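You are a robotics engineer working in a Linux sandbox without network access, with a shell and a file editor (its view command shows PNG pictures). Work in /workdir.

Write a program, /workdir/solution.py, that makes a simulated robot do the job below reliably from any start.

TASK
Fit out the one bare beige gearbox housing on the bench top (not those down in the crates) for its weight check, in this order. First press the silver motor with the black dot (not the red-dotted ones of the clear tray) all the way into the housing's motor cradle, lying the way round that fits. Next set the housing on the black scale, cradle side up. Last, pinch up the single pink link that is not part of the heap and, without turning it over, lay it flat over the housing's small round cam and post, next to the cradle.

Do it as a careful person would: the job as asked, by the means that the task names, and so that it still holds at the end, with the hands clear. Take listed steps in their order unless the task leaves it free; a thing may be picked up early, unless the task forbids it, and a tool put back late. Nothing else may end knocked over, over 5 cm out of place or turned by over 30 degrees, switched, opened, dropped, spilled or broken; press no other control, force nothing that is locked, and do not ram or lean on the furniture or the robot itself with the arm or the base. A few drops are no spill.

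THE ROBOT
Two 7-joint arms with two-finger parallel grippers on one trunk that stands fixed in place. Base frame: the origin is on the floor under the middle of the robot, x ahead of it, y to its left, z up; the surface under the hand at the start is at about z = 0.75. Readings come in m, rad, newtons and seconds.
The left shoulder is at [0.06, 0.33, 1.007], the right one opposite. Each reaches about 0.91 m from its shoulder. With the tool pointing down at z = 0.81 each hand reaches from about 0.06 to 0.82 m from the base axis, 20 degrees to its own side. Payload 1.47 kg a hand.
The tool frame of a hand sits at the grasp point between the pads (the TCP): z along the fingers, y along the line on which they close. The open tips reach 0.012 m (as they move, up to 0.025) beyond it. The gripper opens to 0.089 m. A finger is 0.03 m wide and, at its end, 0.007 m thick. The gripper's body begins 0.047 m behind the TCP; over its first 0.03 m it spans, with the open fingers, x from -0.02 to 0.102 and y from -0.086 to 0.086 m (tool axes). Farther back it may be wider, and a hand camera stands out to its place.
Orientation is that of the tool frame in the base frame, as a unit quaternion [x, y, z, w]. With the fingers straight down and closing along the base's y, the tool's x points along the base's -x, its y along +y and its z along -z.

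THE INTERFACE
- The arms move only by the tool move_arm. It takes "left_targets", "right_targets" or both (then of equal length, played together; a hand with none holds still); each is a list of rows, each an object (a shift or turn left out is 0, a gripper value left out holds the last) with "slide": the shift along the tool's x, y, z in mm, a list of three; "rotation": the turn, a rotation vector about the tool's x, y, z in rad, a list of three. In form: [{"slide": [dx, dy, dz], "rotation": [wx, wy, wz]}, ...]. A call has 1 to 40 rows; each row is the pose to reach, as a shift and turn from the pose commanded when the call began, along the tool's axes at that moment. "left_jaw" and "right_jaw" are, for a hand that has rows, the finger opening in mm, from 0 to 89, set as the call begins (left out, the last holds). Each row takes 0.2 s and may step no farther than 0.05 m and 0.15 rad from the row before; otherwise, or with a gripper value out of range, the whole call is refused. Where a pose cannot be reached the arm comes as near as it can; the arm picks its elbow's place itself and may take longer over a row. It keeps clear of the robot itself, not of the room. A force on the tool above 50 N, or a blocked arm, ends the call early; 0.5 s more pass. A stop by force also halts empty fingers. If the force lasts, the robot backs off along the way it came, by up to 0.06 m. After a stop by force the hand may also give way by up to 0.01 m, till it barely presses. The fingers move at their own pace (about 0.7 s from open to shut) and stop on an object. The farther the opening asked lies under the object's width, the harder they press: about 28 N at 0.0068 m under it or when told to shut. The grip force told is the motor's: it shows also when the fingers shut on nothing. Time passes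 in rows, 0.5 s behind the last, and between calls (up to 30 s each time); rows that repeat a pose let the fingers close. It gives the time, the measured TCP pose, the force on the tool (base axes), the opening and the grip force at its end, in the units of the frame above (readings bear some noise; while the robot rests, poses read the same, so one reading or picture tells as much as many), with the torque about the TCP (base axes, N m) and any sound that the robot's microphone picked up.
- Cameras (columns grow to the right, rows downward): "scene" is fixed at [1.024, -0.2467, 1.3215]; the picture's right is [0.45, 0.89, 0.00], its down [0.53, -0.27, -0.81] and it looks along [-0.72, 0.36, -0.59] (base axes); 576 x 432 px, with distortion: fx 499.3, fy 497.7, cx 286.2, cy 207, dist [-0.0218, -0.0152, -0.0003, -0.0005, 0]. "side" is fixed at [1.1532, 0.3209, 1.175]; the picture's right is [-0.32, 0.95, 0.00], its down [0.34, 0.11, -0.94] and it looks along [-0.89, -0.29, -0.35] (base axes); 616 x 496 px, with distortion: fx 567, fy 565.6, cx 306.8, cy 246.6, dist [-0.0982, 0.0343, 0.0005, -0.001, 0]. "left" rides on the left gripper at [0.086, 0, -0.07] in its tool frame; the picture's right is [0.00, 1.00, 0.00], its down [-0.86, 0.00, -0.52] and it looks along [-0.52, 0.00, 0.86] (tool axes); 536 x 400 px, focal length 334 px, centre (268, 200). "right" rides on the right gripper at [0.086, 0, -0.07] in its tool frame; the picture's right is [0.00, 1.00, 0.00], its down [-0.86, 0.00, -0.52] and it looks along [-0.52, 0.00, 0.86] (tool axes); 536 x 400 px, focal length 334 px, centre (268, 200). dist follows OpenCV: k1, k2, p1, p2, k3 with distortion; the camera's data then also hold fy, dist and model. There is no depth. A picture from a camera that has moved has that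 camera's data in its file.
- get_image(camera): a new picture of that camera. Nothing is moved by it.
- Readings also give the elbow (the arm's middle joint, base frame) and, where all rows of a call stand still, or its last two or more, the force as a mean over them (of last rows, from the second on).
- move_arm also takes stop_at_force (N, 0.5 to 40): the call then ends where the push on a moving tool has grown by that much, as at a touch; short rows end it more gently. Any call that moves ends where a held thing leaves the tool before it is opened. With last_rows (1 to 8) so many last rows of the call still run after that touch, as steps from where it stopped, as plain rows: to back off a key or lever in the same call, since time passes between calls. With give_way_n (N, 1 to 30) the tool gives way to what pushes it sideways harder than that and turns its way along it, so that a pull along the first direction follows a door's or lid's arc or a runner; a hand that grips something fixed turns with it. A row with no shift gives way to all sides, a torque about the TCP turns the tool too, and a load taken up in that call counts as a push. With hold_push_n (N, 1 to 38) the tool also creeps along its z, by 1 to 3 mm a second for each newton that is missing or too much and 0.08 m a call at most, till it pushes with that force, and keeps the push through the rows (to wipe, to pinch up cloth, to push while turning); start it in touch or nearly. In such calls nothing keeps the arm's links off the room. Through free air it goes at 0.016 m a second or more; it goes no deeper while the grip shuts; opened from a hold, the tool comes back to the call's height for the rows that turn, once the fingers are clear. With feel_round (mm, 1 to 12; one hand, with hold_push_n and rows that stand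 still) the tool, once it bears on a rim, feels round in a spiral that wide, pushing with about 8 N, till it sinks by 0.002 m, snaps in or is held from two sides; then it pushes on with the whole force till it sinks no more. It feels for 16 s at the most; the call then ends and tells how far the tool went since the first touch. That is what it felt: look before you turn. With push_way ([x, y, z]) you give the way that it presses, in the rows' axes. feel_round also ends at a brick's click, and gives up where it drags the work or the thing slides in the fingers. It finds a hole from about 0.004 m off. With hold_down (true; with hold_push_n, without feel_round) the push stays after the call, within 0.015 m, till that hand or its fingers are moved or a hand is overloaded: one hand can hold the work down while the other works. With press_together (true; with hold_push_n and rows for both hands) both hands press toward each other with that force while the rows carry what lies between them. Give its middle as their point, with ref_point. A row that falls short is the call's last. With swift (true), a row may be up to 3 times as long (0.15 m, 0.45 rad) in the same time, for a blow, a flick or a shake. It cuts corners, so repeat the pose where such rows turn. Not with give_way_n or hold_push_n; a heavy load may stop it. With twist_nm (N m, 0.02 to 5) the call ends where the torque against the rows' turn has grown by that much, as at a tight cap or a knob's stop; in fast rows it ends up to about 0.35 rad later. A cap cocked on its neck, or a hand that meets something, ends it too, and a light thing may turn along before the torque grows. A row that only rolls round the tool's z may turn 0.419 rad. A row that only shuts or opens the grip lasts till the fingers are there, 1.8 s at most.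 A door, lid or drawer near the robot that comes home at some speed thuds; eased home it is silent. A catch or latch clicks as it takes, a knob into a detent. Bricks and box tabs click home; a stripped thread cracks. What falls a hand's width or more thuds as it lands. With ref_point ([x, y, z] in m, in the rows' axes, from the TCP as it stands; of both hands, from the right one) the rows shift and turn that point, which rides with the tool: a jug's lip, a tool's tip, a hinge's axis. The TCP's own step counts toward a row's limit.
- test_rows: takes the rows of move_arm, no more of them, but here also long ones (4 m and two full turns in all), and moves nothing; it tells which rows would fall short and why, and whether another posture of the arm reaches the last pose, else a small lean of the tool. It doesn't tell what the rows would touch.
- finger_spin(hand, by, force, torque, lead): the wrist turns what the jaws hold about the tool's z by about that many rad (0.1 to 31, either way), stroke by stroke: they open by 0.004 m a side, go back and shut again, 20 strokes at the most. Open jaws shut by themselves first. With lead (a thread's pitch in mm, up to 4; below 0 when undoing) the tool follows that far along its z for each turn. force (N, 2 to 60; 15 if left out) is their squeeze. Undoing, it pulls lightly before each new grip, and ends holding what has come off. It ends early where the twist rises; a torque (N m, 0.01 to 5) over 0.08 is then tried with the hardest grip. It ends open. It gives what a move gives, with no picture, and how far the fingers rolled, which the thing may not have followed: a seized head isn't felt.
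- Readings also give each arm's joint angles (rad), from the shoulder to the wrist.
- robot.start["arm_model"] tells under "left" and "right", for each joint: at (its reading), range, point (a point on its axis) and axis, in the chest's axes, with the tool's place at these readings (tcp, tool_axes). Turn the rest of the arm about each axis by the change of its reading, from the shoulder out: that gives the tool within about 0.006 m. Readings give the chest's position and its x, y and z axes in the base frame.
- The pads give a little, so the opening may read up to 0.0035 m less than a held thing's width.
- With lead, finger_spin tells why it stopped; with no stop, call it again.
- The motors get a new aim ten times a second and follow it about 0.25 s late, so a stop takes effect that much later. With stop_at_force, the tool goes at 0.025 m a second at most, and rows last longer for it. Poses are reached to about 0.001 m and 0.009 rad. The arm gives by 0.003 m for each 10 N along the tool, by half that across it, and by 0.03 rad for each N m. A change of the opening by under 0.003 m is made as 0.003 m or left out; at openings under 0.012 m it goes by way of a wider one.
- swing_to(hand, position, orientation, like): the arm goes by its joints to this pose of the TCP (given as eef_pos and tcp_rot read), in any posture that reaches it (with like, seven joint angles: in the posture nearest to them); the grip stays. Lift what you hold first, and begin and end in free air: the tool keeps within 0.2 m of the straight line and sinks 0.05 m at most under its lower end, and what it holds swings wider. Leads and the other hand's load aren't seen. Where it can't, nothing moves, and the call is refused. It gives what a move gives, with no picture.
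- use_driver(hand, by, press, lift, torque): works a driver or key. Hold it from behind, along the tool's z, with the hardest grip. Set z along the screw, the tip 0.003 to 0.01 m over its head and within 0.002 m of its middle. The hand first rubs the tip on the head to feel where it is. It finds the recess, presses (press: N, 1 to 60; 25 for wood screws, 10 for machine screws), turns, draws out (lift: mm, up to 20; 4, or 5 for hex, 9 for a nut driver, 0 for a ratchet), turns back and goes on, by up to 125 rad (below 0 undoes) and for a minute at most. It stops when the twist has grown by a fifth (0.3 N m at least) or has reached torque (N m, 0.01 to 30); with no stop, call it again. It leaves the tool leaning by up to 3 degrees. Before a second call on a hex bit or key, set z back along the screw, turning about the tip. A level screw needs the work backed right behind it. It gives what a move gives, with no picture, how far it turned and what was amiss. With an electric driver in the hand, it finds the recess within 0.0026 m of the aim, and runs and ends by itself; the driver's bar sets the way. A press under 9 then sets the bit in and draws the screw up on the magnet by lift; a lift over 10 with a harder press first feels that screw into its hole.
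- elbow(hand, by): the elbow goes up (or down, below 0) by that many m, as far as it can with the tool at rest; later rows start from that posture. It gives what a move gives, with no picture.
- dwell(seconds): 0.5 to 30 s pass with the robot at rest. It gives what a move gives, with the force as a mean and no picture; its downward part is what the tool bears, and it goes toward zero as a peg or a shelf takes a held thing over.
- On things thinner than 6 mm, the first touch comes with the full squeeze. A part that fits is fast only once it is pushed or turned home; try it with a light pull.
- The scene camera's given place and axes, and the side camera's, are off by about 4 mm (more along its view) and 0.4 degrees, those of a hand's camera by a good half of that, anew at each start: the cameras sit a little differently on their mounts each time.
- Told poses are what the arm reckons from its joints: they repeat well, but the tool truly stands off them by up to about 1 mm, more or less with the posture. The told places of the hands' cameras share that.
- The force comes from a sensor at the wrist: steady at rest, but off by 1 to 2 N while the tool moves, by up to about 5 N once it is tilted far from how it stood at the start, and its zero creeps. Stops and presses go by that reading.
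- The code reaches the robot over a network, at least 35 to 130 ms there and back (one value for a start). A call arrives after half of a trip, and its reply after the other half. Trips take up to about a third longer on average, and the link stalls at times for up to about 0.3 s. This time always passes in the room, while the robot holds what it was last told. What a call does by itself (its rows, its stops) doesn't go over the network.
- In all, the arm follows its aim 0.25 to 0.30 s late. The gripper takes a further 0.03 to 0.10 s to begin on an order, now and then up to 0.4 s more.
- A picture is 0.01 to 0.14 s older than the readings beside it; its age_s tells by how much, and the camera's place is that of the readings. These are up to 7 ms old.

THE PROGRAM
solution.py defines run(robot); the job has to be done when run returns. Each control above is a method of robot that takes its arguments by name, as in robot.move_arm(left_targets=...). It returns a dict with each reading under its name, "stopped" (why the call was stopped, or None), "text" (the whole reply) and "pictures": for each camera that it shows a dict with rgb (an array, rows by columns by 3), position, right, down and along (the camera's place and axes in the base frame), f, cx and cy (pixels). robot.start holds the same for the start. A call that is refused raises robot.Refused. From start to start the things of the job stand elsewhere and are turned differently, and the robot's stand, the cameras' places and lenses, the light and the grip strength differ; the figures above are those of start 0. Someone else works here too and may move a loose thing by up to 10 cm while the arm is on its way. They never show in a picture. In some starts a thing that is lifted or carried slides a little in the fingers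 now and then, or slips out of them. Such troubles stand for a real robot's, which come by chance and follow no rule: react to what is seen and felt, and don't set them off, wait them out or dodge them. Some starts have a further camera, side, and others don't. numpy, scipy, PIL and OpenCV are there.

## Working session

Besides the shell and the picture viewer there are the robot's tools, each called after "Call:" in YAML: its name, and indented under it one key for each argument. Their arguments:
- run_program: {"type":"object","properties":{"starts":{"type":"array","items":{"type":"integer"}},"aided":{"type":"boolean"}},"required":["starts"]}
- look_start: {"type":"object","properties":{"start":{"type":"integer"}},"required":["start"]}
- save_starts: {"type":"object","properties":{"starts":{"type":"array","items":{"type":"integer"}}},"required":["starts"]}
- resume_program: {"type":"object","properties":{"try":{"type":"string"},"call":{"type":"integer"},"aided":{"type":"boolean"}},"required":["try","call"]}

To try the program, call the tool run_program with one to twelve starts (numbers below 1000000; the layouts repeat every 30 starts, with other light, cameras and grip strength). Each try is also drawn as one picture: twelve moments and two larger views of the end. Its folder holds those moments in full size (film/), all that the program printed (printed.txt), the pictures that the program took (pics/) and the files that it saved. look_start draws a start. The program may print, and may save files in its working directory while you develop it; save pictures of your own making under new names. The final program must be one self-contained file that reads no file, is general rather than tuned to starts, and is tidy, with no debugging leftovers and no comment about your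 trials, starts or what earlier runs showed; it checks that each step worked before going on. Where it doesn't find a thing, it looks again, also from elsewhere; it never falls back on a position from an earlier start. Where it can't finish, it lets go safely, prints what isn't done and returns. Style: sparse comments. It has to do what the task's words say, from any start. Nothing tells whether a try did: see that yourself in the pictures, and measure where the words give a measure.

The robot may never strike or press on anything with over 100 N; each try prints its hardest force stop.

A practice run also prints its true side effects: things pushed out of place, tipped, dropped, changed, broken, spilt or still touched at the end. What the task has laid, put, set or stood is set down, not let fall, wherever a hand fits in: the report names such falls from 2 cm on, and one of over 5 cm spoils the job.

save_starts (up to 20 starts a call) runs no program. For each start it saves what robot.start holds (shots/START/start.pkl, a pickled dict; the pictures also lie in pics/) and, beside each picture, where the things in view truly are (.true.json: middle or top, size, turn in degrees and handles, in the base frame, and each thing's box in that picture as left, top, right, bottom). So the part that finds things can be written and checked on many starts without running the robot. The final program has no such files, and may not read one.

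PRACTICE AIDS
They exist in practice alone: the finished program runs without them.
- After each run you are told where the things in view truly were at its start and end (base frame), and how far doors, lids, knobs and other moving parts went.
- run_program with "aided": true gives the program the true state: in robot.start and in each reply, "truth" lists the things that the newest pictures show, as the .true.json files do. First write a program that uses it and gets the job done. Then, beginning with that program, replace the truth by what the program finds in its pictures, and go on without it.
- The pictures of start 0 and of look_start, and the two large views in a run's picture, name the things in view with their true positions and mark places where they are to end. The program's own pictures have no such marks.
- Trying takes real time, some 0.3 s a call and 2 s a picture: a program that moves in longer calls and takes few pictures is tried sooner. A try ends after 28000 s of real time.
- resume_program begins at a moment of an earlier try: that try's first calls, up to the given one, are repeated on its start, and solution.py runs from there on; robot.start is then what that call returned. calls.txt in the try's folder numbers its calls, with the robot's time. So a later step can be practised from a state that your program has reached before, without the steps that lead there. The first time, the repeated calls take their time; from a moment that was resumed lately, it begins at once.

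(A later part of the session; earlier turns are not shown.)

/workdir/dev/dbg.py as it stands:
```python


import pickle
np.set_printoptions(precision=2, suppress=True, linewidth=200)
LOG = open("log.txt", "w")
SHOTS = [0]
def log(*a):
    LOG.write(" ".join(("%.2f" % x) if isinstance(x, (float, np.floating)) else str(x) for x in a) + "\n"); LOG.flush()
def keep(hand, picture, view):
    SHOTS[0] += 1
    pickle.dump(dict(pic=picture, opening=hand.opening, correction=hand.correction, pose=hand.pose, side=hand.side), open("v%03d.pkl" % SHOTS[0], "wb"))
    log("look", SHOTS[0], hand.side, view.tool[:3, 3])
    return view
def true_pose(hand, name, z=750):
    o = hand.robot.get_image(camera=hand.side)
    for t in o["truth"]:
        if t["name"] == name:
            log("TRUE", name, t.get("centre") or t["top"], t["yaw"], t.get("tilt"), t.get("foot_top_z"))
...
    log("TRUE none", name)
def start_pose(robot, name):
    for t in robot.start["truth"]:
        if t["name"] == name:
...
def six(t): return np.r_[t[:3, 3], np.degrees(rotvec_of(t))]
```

```bash
cd /workdir/dev; ls; wc -l p1_vision.py p2_models.py p3_hand.py dbg.py e_common.py e2.py; cat p1_vision.py
```

```text
a.png
b.png
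ba.pkl
ba.py
base.py
c_fing.py
c_house.py
c_link.py
c_motor.py
cal.py
dbg.py
e1.py
e2.py
e3.py
e4.py
e_common.py
geo.py
house_x.pkl
link_x.pkl
motor_x.pkl
p1_vision.py
p2_models.py
p3_hand.py
sc0.png
sc1.png
sc2.png
summ.py
t1.py
t2.py
t3.py
t4.py
v1.py
v2.py
  288 p1_vision.py
   73 p2_models.py
   86 p3_hand.py
   25 dbg.py
   33 e_common.py
  104 e2.py
  609 total
"""Fit the motor into the gearbox housing, set the housing on the scale and lay the link on it.

Lengths are in mm and poses are 4x4 matrices. Parts are located by fitting edge models of them to
the hand cameras' pictures; each camera is calibrated against its own fingers.
"""
import cv2
import numpy as np
from scipy.spatial.transform import Rotation

UP = np.array([0.0, 0.0, 1.0])
LUMA, WARM, PINK = 0, 1, 2


def frame(p=(0, 0, 0), rotvec=(0, 0, 0)):
    t = np.eye(4)
    t[:3, :3] = Rotation.from_rotvec(rotvec).as_matrix()
    t[:3, 3] = p
    return t


def flat(x, y, z, yaw):
    return frame((x, y, z), (0, 0, yaw))


def inv(t):
    out = np.eye(4)
    out[:3, :3] = t[:3, :3].T
    out[:3, 3] = -t[:3, :3].T @ t[:3, 3]
    return out


def apply(t, points):
    return np.asarray(points, float) @ t[:3, :3].T + t[:3, 3]


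def rotvec_of(t):
    return Rotation.from_matrix(t[:3, :3]).as_rotvec()


def yaw_of(t):
    return np.arctan2(t[1, 0], t[0, 0])


def tilt_of(t):
    return np.arccos(np.clip(abs(t[2, 2]), 0, 1))


def wrap(angle):
    return (angle + np.pi) % (2 * np.pi) - np.pi


def unit(v):
    v = np.asarray(v, float)
    return v / (np.linalg.norm(v, axis=-1, keepdims=True) + 1e-12)


def pointing_down(x, y, z, heading):
    """Tool pose with the fingers down and the camera on the side that heading points to."""
    return flat(x, y, z, heading) @ frame(rotvec=(np.pi, 0, 0))


MOUNT_PITCH = 0.5436
MOUNT = frame((85.7, 0, -70.5), (0, -MOUNT_PITCH, 0)) @ flat(0, 0, 0, np.pi / 2)


def tip_reach(opening):
    """How far the finger tips stand beyond the TCP; they swing on 55 mm links."""
    return np.sqrt(55.0 ** 2 - (opening / 2 - 9.3) ** 2) - 29.6


# ---------------------------------------------------------------- edge models

def edges(points, tangents, normals, channel, signed=True):
    """Rows of point, tangent, the way in which the channel rises, channel, sign known, foot height."""
    rows = np.zeros((len(points), 12))
    rows[:, :3], rows[:, 3:6], rows[:, 6:9] = points, unit(tangents), unit(normals)
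    rows[:, 9], rows[:, 10], rows[:, 11] = channel, signed, np.nan
    return rows


def line(a, b, normal, channel=LUMA, signed=True, pitch=1.0):
    a, b = np.array(a, float), np.array(b, float)
    count = max(2, int(np.linalg.norm(b - a) / pitch) + 1)
    return edges(np.linspace(a, b, count), b - a, normal, channel, signed)


def x_edge(x, y0, y1, z, side, **options):
    return line((x, y0, z), (x, y1, z), (side, 0, 0), **options)


def y_edge(y, x0, x1, z, side, **options):
    return line((x0, y, z), (x1, y, z), (0, side, 0), **options)


def arc(x, y, z, r, side, start=0, end=360, channel=LUMA, signed=True, pitch=0.6):
    count = max(4, int(np.radians(end - start) * r / pitch))
    a = np.radians(start + (np.arange(count) + 0.5) * (end - start) / count)
    out = np.stack([np.cos(a), np.sin(a), 0 * a], -1)
    return edges((x, y, z) + r * out, np.cross(UP, out), side * out, channel, signed)


def outline(rows, channel, foot=0.0):
    """Make top edges of upright walls into a silhouette, seen at the foot where they face the camera."""
    rows = np.vstack(rows)
    rows[:, 9], rows[:, 11] = channel, foot
    return rows


class Model:
    """Edges of a part and its height map, which tells the edges that are hidden."""

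    def __init__(self, rows, height=None):
        self.rows = np.vstack(rows)
        self.height = height

    def seen_from(self, eye):
        rows = self.rows.copy()
        sil = ~np.isnan(rows[:, 11])
        facing = sil & (np.sum((eye - rows[:, :3]) * rows[:, 6:9], 1) < 0)
        rows[facing, 2] = rows[facing, 11]
        if self.height is None:
            return rows
        start = rows[:, :3] - 0.5 * sil[:, None] * rows[:, 6:9]
        ray = eye - start
        ray /= np.maximum(ray[:, 2:], 1e-3)
        rise = np.arange(-19.0, 19.0, 0.4)
        path = start[:, None] + rise[None, :, None] * ray[:, None]
        inside = (self.height(path[..., 0], path[..., 1]) > path[..., 2] + 0.15) & (path[..., 2] > 0)
        return rows[~(inside & (sil[:, None] | (rise > 0.7))).any(1)]


def height_map(shapes, half=70.0, cell=0.2):
    """shapes are (mask function, height) pairs; later ones overwrite earlier ones."""
    x, y = np.meshgrid(*[np.arange(-half, half, cell)] * 2)
    grid = np.zeros(x.shape, np.float32)
    for mask, z in shapes:
        grid[mask(x, y)] = z

    def height(px, py):
        col, row = (np.clip(np.round((v + half) / cell), 0, len(grid) - 1).astype(int) for v in (px, py))
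        return grid[row, col]
    return height


def box(x0, x1, y0, y1, r=0.0):
    return lambda x, y: np.hypot(x - np.clip(x, x0 + r, x1 - r), y - np.clip(y, y0 + r, y1 - r)) <= r


def disc(cx, cy, r):
    return lambda x, y: np.hypot(x - cx, y - cy) <= r


# ---------------------------------------------------------------- pictures

class View:
    """A hand camera's picture, with the poses of the camera and the tool when it was taken."""

    def __init__(self, picture, opening, correction=np.eye(4)):
        told = np.eye(4)
        axes = np.array([picture[k] for k in ("right", "down", "along")], float).T
        told[:3, :3] = Rotation.from_matrix(axes).as_matrix()
        told[:3, 3] = 1000 * np.asarray(picture["position"])
        self.tool = told @ inv(MOUNT)
        self.camera = told @ correction
        self.opening = opening
        self.f = picture["f"]
        self.centre = np.array([picture["cx"], picture["cy"]]) - 0.5
        rgb = cv2.GaussianBlur(np.asarray(picture["rgb"], np.float32), (0, 0), 0.5)
        self.size = np.array(rgb.shape[1::-1])
        self.rgb = rgb * self.white_balance(rgb)
        r, g, b = np.moveaxis(self.rgb, -1, 0)
        self.channels = [np.ascontiguousarray(c, np.float32) for c in ((r + g + b) / 3, r - b, r + b - 2 * g)]
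        self.fingers = self.finger_mask()

    @staticmethod
    def white_balance(rgb):
        pixels = rgb[::4, ::4].reshape(-1, 3)
        top = pixels.max(1)
        pale = pixels[(top - pixels.min(1) < 0.28 * top) & (top > 70) & (top < 250)]
        if len(pale) < 300:
            return np.ones(3, np.float32)
        tint = np.median(pale / pale.mean(1, keepdims=True), 0)
        return (1 / tint).astype(np.float32)

    def project(self, points):
        q = apply(inv(self.camera), points)
        return self.f * q[..., :2] / np.maximum(q[..., 2:], 1.0) + self.centre

    def hull_mask(self, solids, grow=2):
        mask = np.zeros(self.size[::-1], np.uint8)
        for corners in solids:
            pixels = np.clip(self.project(corners), -3000, 3000).astype(np.float32)
            cv2.fillConvexPoly(mask, np.round(cv2.convexHull(pixels)).astype(np.int32), 1)
        return cv2.dilate(mask, np.ones((2 * grow + 1,) * 2, np.uint8)) > 0

    def finger_mask(self):
        y, z = self.opening / 2, tip_reach(self.opening)
        blocks = [(15, y + 2, y + 7, z, z - 40), (14, y, y + 2, z - 1, z - 40), (9, y + 2, y + 15, z - 10, z - 45)]
        solids = [corners_of(-x, x, s * y0, s * y1, z1, z0) for x, y0, y1, z0, z1 in blocks for s in (-1, 1)]
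        for s in (-1, 1):
            knuckle = corners_of(-20, 20, s * (y + 1), s * (y + 21), z - 45, z - 31)
            solids.append(np.vstack([knuckle, corners_of(-20, 20, s * 12, s * 50, -50, -48)]))
        solids.append(corners_of(-30, 30, -60, 60, -60, -42))
        return self.hull_mask([apply(self.tool, s) for s in solids], grow=1)

    def covered(self, mask, pixels):
        inside = np.all((pixels > 2) & (pixels < self.size - 3), -1)
        cols, rows = np.moveaxis(np.clip(np.round(pixels), 0, self.size - 1).astype(int), -1, 0)
        return ~inside | mask[rows, cols]

    def sample(self, image, pixels):
        pixels = pixels.astype(np.float32)
        return cv2.remap(image, pixels[..., 0], pixels[..., 1], cv2.INTER_CUBIC, borderMode=cv2.BORDER_REPLICATE)


def corners_of(x0, x1, y0, y1, z0, z1):
    return np.array([(x, y, z) for x in (x0, x1) for y in (y0, y1) for z in (z0, z1)], float)


def match_edges(view, rows, pose, reach, mask):
    """For each model edge point, the nearest strong picture edge across it, within reach pixels."""
    points = apply(pose, rows[:, :3])
    pixels = view.project(points)
    along = view.project(points + 0.2 * rows[:, 3:6] @ pose[:3, :3].T) - pixels
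    side = view.project(points + 0.2 * rows[:, 6:9] @ pose[:3, :3].T) - pixels
    along = unit(along)
    across = along[:, ::-1] * (1, -1)
    across *= np.sign(np.sum(across * side, 1) + 1e-12)[:, None]
    keep = ~view.covered(mask, pixels)
    rows, pixels, along, across = rows[keep], pixels[keep], along[keep], across[keep]
    if not len(rows):
        return rows, pixels, across, np.zeros(0)
    steps = np.arange(-reach - 1, reach + 1.01, 0.25)
    probe = pixels[:, None] + steps[None, :, None] * across[:, None]
    profile = np.zeros(probe.shape[:2], np.float32)
    for channel in np.unique(rows[:, 9]).astype(int):
        own = rows[:, 9] == channel
        profile[own] = sum(view.sample(view.channels[channel], probe[own] + k * along[own, None])
                           for k in (-0.6, 0.6)) / 2
    level = view.sample(view.channels[LUMA], probe).mean(1, keepdims=True) + 25
    slope = (profile[:, 4:] - profile[:, :-4]) / level
    slope = np.where(rows[:, 10:11] > 0, slope, np.abs(slope))
    left, mid, right = slope[:, :-2], slope[:, 1:-1], slope[:, 2:]
    steps = steps[3:-3]
    peak = (mid >= left) & (mid > right) & ~view.covered(mask, probe[:, 3:-3])
    merit = np.where(peak, mid, 0).clip(0) * np.exp(-0.5 * (steps / (0.8 * reach)) ** 2)
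    pick = (np.arange(len(rows)), merit.argmax(1))
    bend = np.minimum(left[pick] - 2 * mid[pick] + right[pick], -1e-9)
    offset = steps[pick[1]] + 0.25 * np.clip(0.5 * (left[pick] - right[pick]) / bend, -1, 1)
    weight = np.where(merit[pick] > 0, np.clip((mid[pick] - 0.03) / 0.1, 0, 1), 0)
    return rows, pixels + offset[:, None] * across, across, weight


def fit_pose(sights, start, slack, reaches=(5, 3, 2, 1.5, 1.5), prior=None):
    """Fit a pose to (view, model, mask) sights. slack bounds its shift and turn from prior, in its own axes.

    Returns the pose and the share of the visible model edges that the pictures bear out.
    """
    pose = start.copy()
    prior = start if prior is None else prior
    stiffness = np.diag(1 / np.square(slack))
    share = 0.0
    for reach in reaches:
        matches = []
        for view, model, mask in sights:
            rows = model.seen_from(apply(inv(pose), view.camera[:3, 3]))
            matches.append((view, *match_edges(view, rows, pose, reach, mask)))
        if sum(len(m[1]) for m in matches) < 12:
            return pose, 0.0
        for scale in np.geomspace(reach, max(0.3, reach / 5), 5):
            away = inv(prior) @ pose
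            lhs, rhs = stiffness.copy(), stiffness @ np.r_[away[:3, 3], rotvec_of(away)]
            agreed = []
            for view, rows, found, across, weight in matches:
                to_camera = inv(view.camera) @ pose
                q = apply(to_camera, rows[:, :3])
                error = np.sum((view.f * q[:, :2] / q[:, 2:] + view.centre - found) * across, 1)
                pull = np.c_[across, -np.sum(across * q[:, :2], 1) / q[:, 2]] * view.f / q[:, 2:]
                pull = pull @ to_camera[:3, :3]
                jacobian = np.c_[pull, np.cross(rows[:, :3], pull)]
                w = weight / (1 + (error / scale) ** 2) ** 2 / 0.6 ** 2
                lhs += jacobian.T @ (w[:, None] * jacobian)
                rhs += jacobian.T @ (w * error)
                agreed.append(np.minimum(1, 2 * weight) * (np.abs(error) < 0.7))
            step = -np.linalg.solve(lhs, rhs)
            pose = pose @ frame(step[:3], step[3:])
            share = np.concatenate(agreed).mean()
    return pose, share
```

```bash
cd /workdir/dev; cat p2_models.py p3_hand.py dbg.py e_common.py
```

```text
# ---------------------------------------------------------------- the parts

def finger_model(opening):
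    y, z = opening / 2, tip_reach(opening)
    rows = []
    for s in (-1, 1):
        rows += [line((16.2, s * (y + 2.8), z - 3.3), (16.2, s * (y + 6.2), z - 3.3), UP, pitch=0.3),
                 line((16.2, s * (y + 6.88), z - 4.3), (16.2, s * (y + 6.88), z - 14), (0, s, 0)),
                 line((11, s * (y - 0.03), z - 2.07), (-11, s * (y - 0.03), z - 2.07), (0, -s, 0), pitch=1.5),
                 line((-14.2, s * (y - 0.03), z - 8), (-14.2, s * (y - 0.03), z - 28), (0, -s, 0), pitch=1.5)]
        if opening < 50:
            rows.append(line((7.9, s * (y + 10), z - 12), (7.9, s * (y + 12.5), z - 12), UP, pitch=0.3))
    return Model(rows)


def slot(cx, cy, r, half=1.24, angle=0.869):
    dx, dy = half * np.cos(angle), half * np.sin(angle)

    def mask(x, y):
        k = np.clip(((x - cx) * dx + (y - cy) * dy) / half ** 2, -1, 1)
        return np.hypot(x - cx - k * dx, y - cy - k * dy) <= r
    return mask


# Housing: origin at its foot, y towards the cradle end. Link: x from the small ring to the oval one.
# Motor: origin under its middle, y towards the end cap.
HOUSING_HEIGHT = height_map([
    (box(-29.2, 22.6, -30, 60, 10), 13.5), (box(-27.8, 21.1, -30, 58.4, 8.6), 2), (box(-27.8, 21.1, -19, 23.7), 9.6),
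    (box(-27.8, 21.1, -19, -6.6), 12.3), (box(-29.2, 22.6, -60.5, -18.7), 19.4), (box(-5.3, -4, 24, 54.2), 11.5),
    (disc(3.67, 38.93, 3.6), 19.55), (disc(15.64, 52, 2.5), 14.5), (disc(-24.2, -11.15, 2.3), 14.6),
    (disc(2.75, 15.45, 3.3), 13.8), (disc(2.75, 15.45, 1.9), 18), (disc(18.27, 15.5, 5.5), 14.2),
    (disc(18.27, 15.5, 4.1), 18), (disc(25.4, -38.4, 2.8), 14.8)])
HOUSING_OUTLINE = outline([
    x_edge(-29.24, -17, 49, 13.55, 1, pitch=2), x_edge(-28.97, -58, -21, 18.75, 1, pitch=2),
    x_edge(22.66, 24, 49, 13.55, -1, pitch=2), x_edge(22.66, -17, 8, 13.55, -1, pitch=2),
    y_edge(59.88, -18, 12, 13.55, -1, pitch=2), y_edge(-60.7, -27, 15, 18.75, 1, pitch=2),
    arc(-18.82, 49.46, 13.55, 10.42, -1, 90, 180, pitch=2), arc(12.24, 49.46, 13.55, 10.42, -1, 0, 90, pitch=2)], WARM)
HOUSING = Model([
    HOUSING_OUTLINE, arc(18.27, 15.5, 14.23, 5.6, 1, channel=WARM, pitch=0.9),
    arc(17.28, 15.5, 18.29, 1.08, 1, pitch=0.4), arc(2.75, 15.45, 18.01, 0.75, 1, pitch=0.35),
    arc(2.75, 15.45, 18.01, 1.9, -1), arc(3.67, 38.93, 19.56, 1.96, 1), arc(3.67, 38.93, 19.56, 3.6, -1),
    arc(15.63, 51.99, 14.48, 0.92, 1, pitch=0.5), arc(-24.17, -11.14, 14.67, 0.96, 1, pitch=0.5),
    arc(-20.24, 12.85, 9.57, 1.55, 1), arc(-26.59, -30.65, 19.39, 0.82, 1, pitch=0.5),
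    x_edge(-27.82, -14, 48, 13.44, -1, pitch=2), x_edge(21.15, 25, 48, 13.44, 1, pitch=2),
    y_edge(58.39, -18, 12, 13.44, 1, pitch=2), x_edge(-19.89, 17.3, 22.5, 9.64, -1, pitch=0.7),
    x_edge(-12.64, 17.3, 22.5, 9.64, 1, pitch=0.7), y_edge(16.38, -19, -13.5, 9.64, -1, pitch=0.7),
    y_edge(23.66, 6, 14, 9.64, -1), y_edge(6.07, -7, 0.5, 9.64, -1), y_edge(1.66, -7, 0.5, 9.64, 1),
    x_edge(11.97, -39.5, -31, 19.16, -1), x_edge(14.05, -39.5, -31, 19.16, 1)], HOUSING_HEIGHT)

LINK_HEIGHT = height_map([
    (slot(5.2, -0.45, 7.1), 1.3), (box(-8, 0, -2.7, 1.8), 1.6), (slot(5.2, -0.45, 5.8), 1.95),
    (slot(5.2, -0.45, 4.75), 0), (disc(-10.3, -0.47, 3.7), 2.25), (disc(-10.3, -0.47, 2.35), 0),
    (disc(11.32, 6.9, 2.55), 2.5)], half=20, cell=0.1)
LINK = Model([
    outline([arc(-10.3, -0.47, 2.24, 3.84, -1, 50, 310)], PINK, 0.72),
    outline([arc(-10.3, -0.47, 2.32, 2.22, 1)], PINK, 1.1),
    outline([arc(6, 0.5, 1.96, 4.64, 1, -45, 145), arc(4.4, -1.4, 1.96, 4.64, 1, 135, 325)], PINK, 0.81),
    outline([arc(6, 0.5, 1.32, 7.23, -1, -48, 18), arc(6, 0.5, 1.32, 7.23, -1, 85, 148),
             arc(4.4, -1.4, 1.32, 7.23, -1, 205, 328)], PINK, 0.63),
    outline([arc(11.32, 6.91, 2.54, 2.65, -1, -40, 140, pitch=0.5)], PINK),
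    outline([y_edge(1.9, -6, -3.5, 1.64, -1, pitch=0.6), y_edge(-2.82, -6, -3.5, 1.64, 1, pitch=0.6)], PINK, 0.82),
    arc(11.32, 6.91, 2.89, 0.8, 1, pitch=0.5)], LINK_HEIGHT)

MOTOR = Model([
    arc(0, 7.38, 15, 2.78, 1, 125, 415, pitch=0.45), y_edge(-6.95, -3.3, 3.3, 15, -1, pitch=0.8),
    y_edge(-6.03, -3.3, 3.3, 15, 1, pitch=0.8), y_edge(-8.68, -5.5, 5.5, 15, 1, signed=False, pitch=1.5),
    *[rows for s in (-1, 1) for rows in (
        x_edge(3.89 * s, -6.6, -6.4, 15, s), y_edge(10.2, 2.5 * s, 6 * s, 14.9, -1, pitch=0.8),
        x_edge(6.69 * s, -8, 9, 15, -s, signed=False, pitch=1.3), y_edge(11.7, 4 * s, 4.8 * s, 15.2, 1, channel=WARM),
        x_edge(3.41 * s, 12.2, 14.6, 15.2, s, channel=WARM, pitch=0.55),
        x_edge(5.4 * s, 12.2, 14.6, 15.2, -s, channel=WARM, pitch=0.55))]])


# ---------------------------------------------------------------- hands

class Hand:
    def __init__(self, robot, side):
        self.robot, self.side = robot, side
        self.sign = 1 if side == "left" else -1
        self.shoulder = np.array([60.0, 330.0 * self.sign])
        self.correction = np.eye(4)
        self.read(robot.start)

    def read(self, reply):
        self.pose = frame(1000 * np.asarray(reply[self.side + "_eef_pos"]),
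                          Rotation.from_quat(reply[self.side + "_tcp_rot"]).as_rotvec())
        self.opening = 1000 * reply[self.side + "_opening"]
        self.squeeze = reply[self.side + "_grip_force"]
        self.force = np.asarray(reply[self.side + "_wrist_force"], float)
        self.joints = np.asarray(reply[self.side + "_joint angles"], float)
        self.stopped = reply.get("stopped")

    def rows(self, change, step=40.0, hold=0):
        slide, turn = change[:3, 3], rotvec_of(change)
        count = int(np.clip(np.ceil(max(np.linalg.norm(slide) / step, np.linalg.norm(turn) / 0.13)), 1, 40 - hold))
        rows = [{"slide": (slide * k / count).round(2).tolist(), "rotation": (turn * k / count).round(4).tolist()}
                for k in range(1, count + 1)]
        return rows + rows[-1:] * hold

    def step(self, change, jaw=None, step=40.0, hold=0, **options):
        """Move by change, given in the tool's axes."""
        options[self.side + "_targets"] = self.rows(change, step, hold)
        if jaw is not None:
            options[self.side + "_jaw"] = float(np.clip(jaw, 0, 89))
        self.read(self.robot.move_arm(**options))
        log("step", self.side, self.pose[:3, 3].round(1), round(np.degrees(yaw_of(self.pose))), "jaw", jaw, round(self.opening, 1), self.squeeze, self.force, self.stopped or "")

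    def move(self, target, **options):
        self.step(inv(self.pose) @ target, **options)

    def bearing(self, pose):
        return np.arctan2(*(pose[:2, 3] - self.shoulder)[::-1])

    def twist(self, pose):
        """The wrist's turn at pose; it can't go through half a turn."""
        return wrap(yaw_of(pose) - self.bearing(pose))

    def travel(self, target, **options):
        """Go to target, turning the way round that the wrist allows."""
        for _ in range(4):
            wrist = self.sign * self.joints[6]
            now = wrist + wrap(self.twist(self.pose) - wrist)
            turn = self.twist(target) - now + wrap(self.bearing(target) - self.bearing(self.pose))
            if abs(turn) < 2.6:
                break
            part = 2.2 / abs(turn)
            middle = flat(0, 0, 0, part * turn) @ self.pose
            middle[:3, 3] = self.pose[:3, 3] + part * (target - self.pose)[:3, 3]
            self.move(middle)
        self.move(target, **options)

    def shift(self, x=0.0, y=0.0, z=0.0, **options):
        self.step(frame(self.pose[:3, :3].T @ (x, y, z)), **options)

    def jaws(self, opening, hold=2):
        self.step(np.eye(4), jaw=opening, hold=hold)

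    def touch(self, depth, force=2.0, step=1.0):
        """Go down by depth at most; tells whether something was met."""
        self.shift(z=-depth, step=step, stop_at_force=force)
        return self.stopped is not None

    def look(self):
        picture = self.robot.get_image(camera=self.side)["pictures"][self.side]
        return keep(self, picture, View(picture, self.opening, self.correction))

    def calibrate(self):
        """Find how the camera sits on its mount from where it sees the fingers."""
        sights = []
        for opening in (89, 20):
            self.jaws(opening, hold=3)
            view = self.look()
            view.camera = MOUNT
            sights.append((view, finger_model(self.opening), np.zeros_like(view.fingers)))
        tool, share = fit_pose(sights, np.eye(4), [1.5] * 3 + [0.004] * 3, (12, 6, 3, 1.5, 1.5))
        self.correction = inv(MOUNT) @ inv(tool) @ MOUNT
        log("calibrated", self.correction[:3, 3], rotvec_of(self.correction) * 1000, share)


import pickle
np.set_printoptions(precision=2, suppress=True, linewidth=200)
LOG = open("log.txt", "w")
SHOTS = [0]
def log(*a):
    LOG.write(" ".join(("%.2f" % x) if isinstance(x, (float, np.floating)) else str(x) for x in a) + "\n"); LOG.flush()
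def keep(hand, picture, view):
    SHOTS[0] += 1
    pickle.dump(dict(pic=picture, opening=hand.opening, correction=hand.correction, pose=hand.pose, side=hand.side), open("v%03d.pkl" % SHOTS[0], "wb"))
    log("look", SHOTS[0], hand.side, view.tool[:3, 3])
    return view
def true_pose(hand, name, z=750):
    o = hand.robot.get_image(camera=hand.side)
    for t in o["truth"]:
        if t["name"] == name:
            log("TRUE", name, t.get("centre") or t["top"], t["yaw"], t.get("tilt"), t.get("foot_top_z"))
            return flat(*(1000 * np.array(t.get("centre") or t["top"])[:2]), z, np.radians(t["yaw"]))
    log("TRUE none", name)
def start_pose(robot, name):
    for t in robot.start["truth"]:
        if t["name"] == name:
            return flat(*(1000 * np.array(t.get("centre") or t["top"])[:2]), 750, np.radians(t["yaw"]))
def six(t): return np.r_[t[:3, 3], np.degrees(rotvec_of(t))]

FLIP = frame(rotvec=(np.pi, 0, 0))
MOTOR_SEAT = flat(-16.27, 35.9, 2.0, 0)
LINK_SEAT = flat(13.05, 15.94, 14.0, 0)
LEVEL = [5, 5, 2, 0.002, 0.002, 0.2]
COARSE = (10, 6, 4, 2.5, 1.5, 1.5)

def motor_solid(pose): return [apply(pose, corners_of(-10, 10, -9.2, 15.5, 0, 15)), apply(pose, corners_of(-4, 4, -18.5, 18.5, 3.5, 11.5))]
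def link_solid(pose): return [apply(pose, corners_of(-14.2, 0, -4.4, 3.4, 0, 2.7)), apply(pose, corners_of(-3, 14, -8.7, 9.6, 0, 2.7))]

def level(pose): return flat(*pose[:3, 3], yaw_of(pose))

def align(A, H, held, model, solid, goal, key, tol, extra=lambda H: []):
    for it in range(12):
        v = A.look()
        P, q2 = fit_pose([(v, model, v.fingers)], v.tool @ held, [3, 3, .03, .01, .01, .2])
        held = inv(v.tool) @ P
        H, q = fit_pose([(v, HOUSING, v.fingers | v.hull_mask(solid(P) + extra(H)))], level(H), LEVEL, COARSE if it == 0 else (5, 3, 2, 1.5))
        G = H @ goal
        e = apply(G, key) - apply(P, key); turn = wrap(yaw_of(G) - yaw_of(P))
        log("RES align", e, np.degrees(turn), q, q2, six(FLIP @ held))
        lateral = np.hypot(*e[:2])
        if lateral > 0.8 or abs(e[2]) > 0.8 or abs(turn) > 0.02:
            want = frame(apply(G, key)) @ flat(0, 0, 0, turn) @ frame(-apply(P, key)) @ v.tool
            A.step(inv(v.tool) @ want, step=10)
        elif lateral > tol:
            arm = apply(P, key) - v.tool[:3, 3]
            w = np.array([-e[1], e[0], 0]) / arm[2]
            A.step(frame(rotvec=v.tool[:3, :3].T @ w))
        else:
            break
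    return H, held
```

```bash
cd /workdir/dev; cat e2.py; cat e4.py; cat cal.py v1.py
```

```text
FLIP = frame(rotvec=(np.pi, 0, 0))
MOTOR_SEAT = flat(-16.4, 35.8, 2.0, 0)
LINK_SEAT = flat(13.05, 15.94, 14.0, 0)
LEVEL = [5, 5, 2, 0.002, 0.002, 0.2]
COARSE = (10, 6, 4, 2.5, 1.5, 1.5)

def motor_solid(pose): return [apply(pose, corners_of(-10, 10, -9.2, 15.5, 0, 15)), apply(pose, corners_of(-4, 4, -18.5, 18.5, 3.5, 11.5))]
def link_solid(pose): return [apply(pose, corners_of(-14.2, 0, -4.4, 3.4, 0, 2.7)), apply(pose, corners_of(-3, 14, -8.7, 9.6, 0, 2.7))]

def level(pose): return flat(*pose[:3, 3], yaw_of(pose))

def align(A, H, held, model, solid, goal, key, tol, extra=lambda H: []):
    for it in range(12):
        v = A.look()
        P, q2 = fit_pose([(v, model, v.fingers)], v.tool @ held, [3, 3, .03, .01, .01, .2])
        held = inv(v.tool) @ P
        H, q = fit_pose([(v, HOUSING, v.fingers | v.hull_mask(solid(P) + extra(H)))], level(H), LEVEL, COARSE if it == 0 else (5, 3, 2, 1.5))
        G = H @ goal
        e = apply(G, key) - apply(P, key); turn = wrap(yaw_of(G) - yaw_of(P))
        log("RES align", e, np.degrees(turn), q, q2, six(FLIP @ held))
        lateral = np.hypot(*e[:2])
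        if lateral > 0.8 or abs(e[2]) > 0.8 or abs(turn) > 0.02:
            want = frame(apply(G, key)) @ flat(0, 0, 0, turn) @ frame(-apply(P, key)) @ v.tool
            A.step(inv(v.tool) @ want, step=10)
        elif lateral > tol:
            arm = apply(P, key) - v.tool[:3, 3]
            w = np.array([-e[1], e[0], 0]) / arm[2]
            A.step(frame(rotvec=v.tool[:3, :3].T @ w))
        else:
            break
    return H, held

def run(robot):
    L, R = Hand(robot, "left"), Hand(robot, "right")
    H, M, K = (start_pose(robot, n) for n in ("bare housing", "black-dotted motor", "crank link"))
    pan = start_pose(robot, "parts scale pan")
    R.travel(pointing_down(330, -400, 950, 0))
    A = L; A.travel(pointing_down(350, 250, 900, 0)); A.calibrate()
    def best(A, *poses):
        return min((np.eye(4), flat(0, 0, 0, np.pi)), key=lambda f: max(abs(A.twist(p @ f)) for p in poses))
    # motor
    grip = flat(0, 0, 5.5 + tip_reach(37), 0) @ FLIP
    grip = grip @ best(A, M @ grip, H @ MOTOR_SEAT @ grip)
    A.travel(frame((0, 0, 40)) @ M @ grip, jaw=48); M = true_pose(A, "black-dotted motor")
    A.move(frame((0, 0, 18)) @ M @ grip); v = A.look()
    M, q = fit_pose([(v, MOTOR, v.fingers)], M, [5, 5, .3, .001, .001, .2], COARSE); log("RES motor", six(M), q)
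    A.step(inv(v.tool) @ M @ grip, step=10, stop_at_force=4); A.jaws(20, hold=3); log("RES grip", A.opening, A.squeeze, A.force)
    v = A.look(); M, q = fit_pose([(v, MOTOR, v.fingers)], M, [5, 5, .3, .05, .05, .2], COARSE); held = inv(v.tool) @ M; log("RES held", six(FLIP @ held), q)
    A.shift(z=40)
    for rep in range(2):
        A.travel(frame((0, 0, 35)) @ H @ MOTOR_SEAT @ inv(held)); H = true_pose(A, "bare housing")
    H, held = align(A, H, held, MOTOR, motor_solid, frame((0, 0, 11.5)) @ MOTOR_SEAT, (0, 3, 0), 0.2)
    A.touch(6); v = A.look(); log("RES lowered", A.stopped, A.force, six(inv(H) @ v.tool @ held))
    A.jaws(44); v = A.look()
    M, q = fit_pose([(v, MOTOR, v.fingers)], v.tool @ held, [5, 5, 5, .2, .2, .2], COARSE); log("RES released", six(inv(H) @ M), q); true_pose(A, "black-dotted motor")
    A.shift(z=15); A.jaws(8)
    A.move(H @ MOTOR_SEAT @ flat(-2, 3, 15 + 10 + tip_reach(8), 0) @ flat(0, 0, 0, yaw_of(grip)) @ FLIP)
    A.touch(14)
    for i in range(12):
        v = A.look(); H2, q = fit_pose([(v, HOUSING, v.fingers | v.hull_mask(motor_solid(H @ MOTOR_SEAT)))], H, LEVEL)
        log("RES press", A.force, A.stopped, apply(inv(H2) @ v.tool, (0, 0, tip_reach(A.opening))), q)
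        if A.force[2] > 30: break
        A.shift(z=-1.5)
    A.shift(z=30); A.jaws(68); v = A.look()
    H, q = fit_pose([(v, HOUSING, v.fingers | v.hull_mask(motor_solid(H @ MOTOR_SEAT)))], H, LEVEL, COARSE)
    M, q2 = fit_pose([(v, MOTOR, v.fingers)], H @ MOTOR_SEAT, [5, 5, 5, .2, .2, .2], COARSE); log("RES pressed", six(inv(H) @ M), q, q2); true_pose(A, "black-dotted motor"); true_pose(A, "bare housing")
    # housing
    grip = flat(-3.3, -7, 3 + tip_reach(52), np.pi / 2) @ FLIP
    grip = grip @ best(A, H @ grip)
    A.travel(frame((0, 0, 30)) @ H @ grip); v = A.look()
    H, q = fit_pose([(v, HOUSING, v.fingers | v.hull_mask(motor_solid(H @ MOTOR_SEAT)))], H, LEVEL, COARSE)
    A.step(inv(v.tool) @ H @ grip, step=10, stop_at_force=4); A.jaws(40, hold=3); log("RES grip", A.opening, A.squeeze, A.force)
    A.shift(z=50); H = flat(pan[0, 3], pan[1, 3], 768, -np.pi / 2)
    A.travel(frame((0, 0, 30)) @ H @ grip); log("RES carried", A.opening, A.force)
    A.shift(z=-24); A.touch(10); A.jaws(68); A.shift(z=60); H = true_pose(A, "bare housing", 768)
    A.travel(pointing_down(330, 400, 950, 0))
    # link
    A = R; A.travel(pointing_down(350, -250, 900, 0)); A.calibrate()
    grip = flat(1.79, -0.75, tip_reach(35), 0.329 + np.pi / 2) @ FLIP
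    grip = grip @ best(A, K @ grip, H @ LINK_SEAT @ grip)
    for rep in range(2):
        A.travel(frame((0, 0, 30)) @ K @ grip, jaw=36); K = true_pose(A, "crank link")
    A.move(frame((0, 0, 7)) @ K @ grip); v = A.look()
    K, q = fit_pose([(v, LINK, v.fingers)], K, [5, 5, .3, .001, .001, .2], COARSE)
    A.step(inv(v.tool) @ frame((0, 0, 3)) @ K @ grip); A.touch(8); A.jaws(20, hold=3); log("RES grip", A.opening, A.squeeze, A.force)
    held = inv(grip); held[2, 3] = tip_reach(29.2) - 0.2
    A.shift(z=10, step=3); v = A.look()
    K, q = fit_pose([(v, LINK, v.fingers)], v.tool @ held, [3, 3, .03, .01, .01, .2], COARSE); held = inv(v.tool) @ K
    A.shift(z=50)
    A.travel(frame((0, 0, 25)) @ H @ LINK_SEAT @ inv(held)); H = true_pose(A, "bare housing", 768)
    for attempt in range(4):
        H, held = align(A, H, held, LINK, link_solid, frame((0, 0, 5.5)) @ LINK_SEAT, (-10.3, -0.47, 0), 0.15, lambda H: motor_solid(H @ MOTOR_SEAT))
        A.touch(8); v = A.look()
        K, q2 = fit_pose([(v, LINK, v.fingers)], v.tool @ held, [3, 3, .03, .01, .01, .2])
        H, q = fit_pose([(v, HOUSING, v.fingers | v.hull_mask(link_solid(K) + motor_solid(H @ MOTOR_SEAT)))], level(H), LEVEL)
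        rel = inv(H @ LINK_SEAT) @ K; log("RES touched", A.stopped, A.force, six(rel), q, q2)
        if rel[2, 3] < 2: break
        A.shift(z=2)
    A.jaws(34.5); A.shift(z=15); v = A.look()
    K, q2 = fit_pose([(v, LINK, v.fingers)], H @ LINK_SEAT, [3, 3, 3, .2, .2, .2], COARSE)
    H, q = fit_pose([(v, HOUSING, v.fingers | v.hull_mask(link_solid(K) + motor_solid(H @ MOTOR_SEAT)))], level(H), LEVEL)
    log("RES final", six(inv(H @ LINK_SEAT) @ K), q, q2); true_pose(A, "crank link"); true_pose(A, "cam and post")
    A.shift(z=100)
def best(A, *poses):
    return min((np.eye(4), flat(0, 0, 0, np.pi)), key=lambda f: max(abs(A.twist(p @ f)) for p in poses))
def run(robot):
    L, R = Hand(robot, "left"), Hand(robot, "right")
    H, M, K = (start_pose(robot, n) for n in ("bare housing", "black-dotted motor", "crank link"))
    R.travel(pointing_down(330, -400, 950, 0))
    A = L; A.travel(pointing_down(350, 250, 900, 0)); A.calibrate()
    grip = flat(0, 0, 5.5 + tip_reach(37), 0) @ FLIP
    grip = grip @ best(A, M @ grip, H @ MOTOR_SEAT @ grip)
    A.travel(frame((0, 0, 40)) @ M @ grip, jaw=48); M = true_pose(A, "black-dotted motor")
    A.move(frame((0, 0, 18)) @ M @ grip); v = A.look()
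    M, q = fit_pose([(v, MOTOR, v.fingers)], M, [5, 5, .3, .001, .001, .2], COARSE); log("RES motor", six(M), q)
    A.step(inv(v.tool) @ M @ grip, step=10, stop_at_force=4); A.jaws(34, hold=3); log("RES grip", A.opening, A.squeeze, A.force)
    v = A.look(); M, q = fit_pose([(v, MOTOR, v.fingers)], M, [5, 5, .3, .05, .05, .2], COARSE); held = inv(v.tool) @ M; log("RES held", six(FLIP @ held), q)
    A.shift(z=40)
    for rep in range(2):
        A.travel(frame((0, 0, 35)) @ H @ MOTOR_SEAT @ inv(held)); H = true_pose(A, "bare housing")
    def rel():
        nonlocal H, held
        v = A.look()
        P, q2 = fit_pose([(v, MOTOR, v.fingers)], v.tool @ held, [3, 3, .03, .03, .03, .2]); held = inv(v.tool) @ P
        H, q = fit_pose([(v, HOUSING, v.fingers | v.hull_mask(motor_solid(P)))], level(H), LEVEL)
        return six(inv(H) @ P), apply(inv(H) @ P, (0, 3, 0)), H[:3, 3]
    for dy in (0, 0.2, 0.4, 0.6, 0.8, 1.0, -0.2, 0.1, 0.3, 0.5):
        H, held = align(A, H, held, MOTOR, motor_solid, frame((0, dy, 11.5)) @ MOTOR_SEAT, (0, 3, 0), 0.15)
        a = rel()
        A.touch(5); log("WIN", dy, bool(A.stopped), a[1], a[2], "->", *rel())
        A.shift(z=-1.5); log("WIN    push", A.force, *rel())
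        A.shift(z=6)
from p1_vision import *
import pickle
from scipy.optimize import least_squares
np.set_printoptions(precision=2,suppress=True,linewidth=160)
EB={'006_start0':[1.13,0.88,1.24,2.01,0.09,2.27],'006_start13':[-0.56,-2.07,0.25,4.48,-0.13,0.02],'006_start21':[-0.75,-0.6,1.35,0.13,-2.41,0]}
def corr(e): return frame(e[:3],np.array(e[3:])/1000)
def raw(run,name): return pickle.load(open(f'/workdir/runs/{run}/{name}.pkl','rb'))
def tr(d,name):
    for t in d['truth']:
        if t['name']==name: return flat(t['centre'][0]*1000,t['centre'][1]*1000,750,np.radians(t['yaw']))
def draw(v,model,pose,k=4,half=(60,45),mask=None,gam=0.7,c=None):
    rows=model.seen_from(apply(inv(pose),v.camera[:3,3])); uv=v.project(apply(pose,rows[:,:3]))
    if c is None: c=np.median(uv,0)
    x0,y0=int(c[0]-half[0]),int(c[1]-half[1])
    M=np.array([[1/k,0,x0+0.5/k-0.5],[0,1/k,y0+0.5/k-0.5]])
    im=cv2.warpAffine((255*(v.rgb.clip(0,255)/255)**gam).astype(np.uint8),M,(int(2*half[0]*k),int(2*half[1]*k)),flags=cv2.INTER_CUBIC|cv2.WARP_INVERSE_MAP)
    cov=v.covered(v.fingers if mask is None else mask,uv)
    for p,cv_,ch in zip(uv,cov,rows[:,9]):
        q=(p-[x0,y0]+0.5)*k-0.5
        cv2.circle(im,tuple(np.round(q*16).astype(int).tolist()),20,(255,0,255) if cv_ else [(0,255,0),(0,255,255),(0,80,255)][int(ch)],-1,cv2.LINE_AA,4)
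    return im
def sheet(name,ims,n):
    ims=list(ims)
    while len(ims)%n: ims.append(ims[0]*0)
    cv2.imwrite('/workdir/dev/'+name+'.png',np.vstack([np.hstack(ims[i:i+n]) for i in range(0,len(ims),n)])[...,::-1])
def tune(build,x0,items,names=None,reach=1.5,iters=3,prior=0.5):
    """items: (view,pose,mask,arg). build(x,arg)->Model. Linear update of the model parameters."""
    x=np.array(x0,float)
    for it in range(iters):
        J=[];e=[];w=[]
        for v,pose,mask,arg in items:
            eye=apply(inv(pose),v.camera[:3,3]); m=build(x,arg); n=len(m.rows)
            def allrows(m):
                h=m.height; m.height=None; r=m.seen_from(eye); m.height=h; return r
            full=allrows(m); rows,found,across,wt=match_edges(v,m.seen_from(eye),pose,reach,mask)
            if not len(rows): continue
            idx=np.abs(rows[:,None,:9]-full[None,:,:9]).sum(2).argmin(1)
            def err(r): return np.sum((v.project(apply(pose,r[idx,:3]))-found)*across,1)
            e0=err(full); Jk=[]
            for i in range(len(x)):
                xx=x.copy(); xx[i]+=1e-6; Jk.append((err(allrows(build(xx,arg)))-e0)/1e-6)
            J.append(np.array(Jk).T); e.append(e0); w.append(wt)
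        J=np.vstack(J); e=np.hstack(e); w=np.hstack(w); d=np.zeros(len(x))
        for sc in (1,0.7,0.5,0.4):
            ww=w/(1+((e+J@d)/sc)**2)**2
            d=-np.linalg.solve(J.T@(ww[:,None]*J)+np.eye(len(x))/prior**2*0.3,J.T@(ww*e)+(x-x0)/prior**2*0.3)
        x+=d
    print('med err px %.3f'%np.median(np.abs(e[w>0.3])), dict(zip(names or range(len(x)),x.round(2).tolist())))
    return x
exec(open('/workdir/dev/p2_models.py').read())
def fingercal(run,pre):
    S=[]
    for a,w in ((89,88.8),(20,20)):
        u=View(raw(run,pre+str(a))['pic'],w); u.camera=MOUNT.copy(); S.append((u,finger_model(w),u.fingers&False))
    T,q=fit_pose(S,np.eye(4),[1.5,1.5,1.5,.004,.004,.004],reaches=(12,6,3,1.5,1.5))
    return inv(MOUNT)@inv(T)@MOUNT
def load(run,i):
    d=pickle.load(open(f'/workdir/runs/{run}/v{i:03d}.pkl','rb')); return View(d['pic'],d['opening'],d['correction'])
def six(t): return np.r_[t[:3, 3], np.degrees(rotvec_of(t))]
from cal import *
import sys
run=sys.argv[1]; k=float(sys.argv[2]); n=int(sys.argv[3])
ims=[]
for i in map(int,sys.argv[4:]):
    v=load(run,i); c=v.project(apply(v.tool,(0,0,30)))
    h=(300/k,225/k)
    M=np.array([[1/k,0,c[0]-h[0]],[0,1/k,c[1]-h[1]]])
    im=cv2.warpAffine((255*(v.rgb.clip(0,255)/255)**.65).astype(np.uint8),M,(600,450),flags=cv2.INTER_CUBIC|cv2.WARP_INVERSE_MAP)
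    cv2.putText(im,str(i),(5,20),0,.7,(255,255,0),2); ims.append(im)
sheet('a',ims,n)
```

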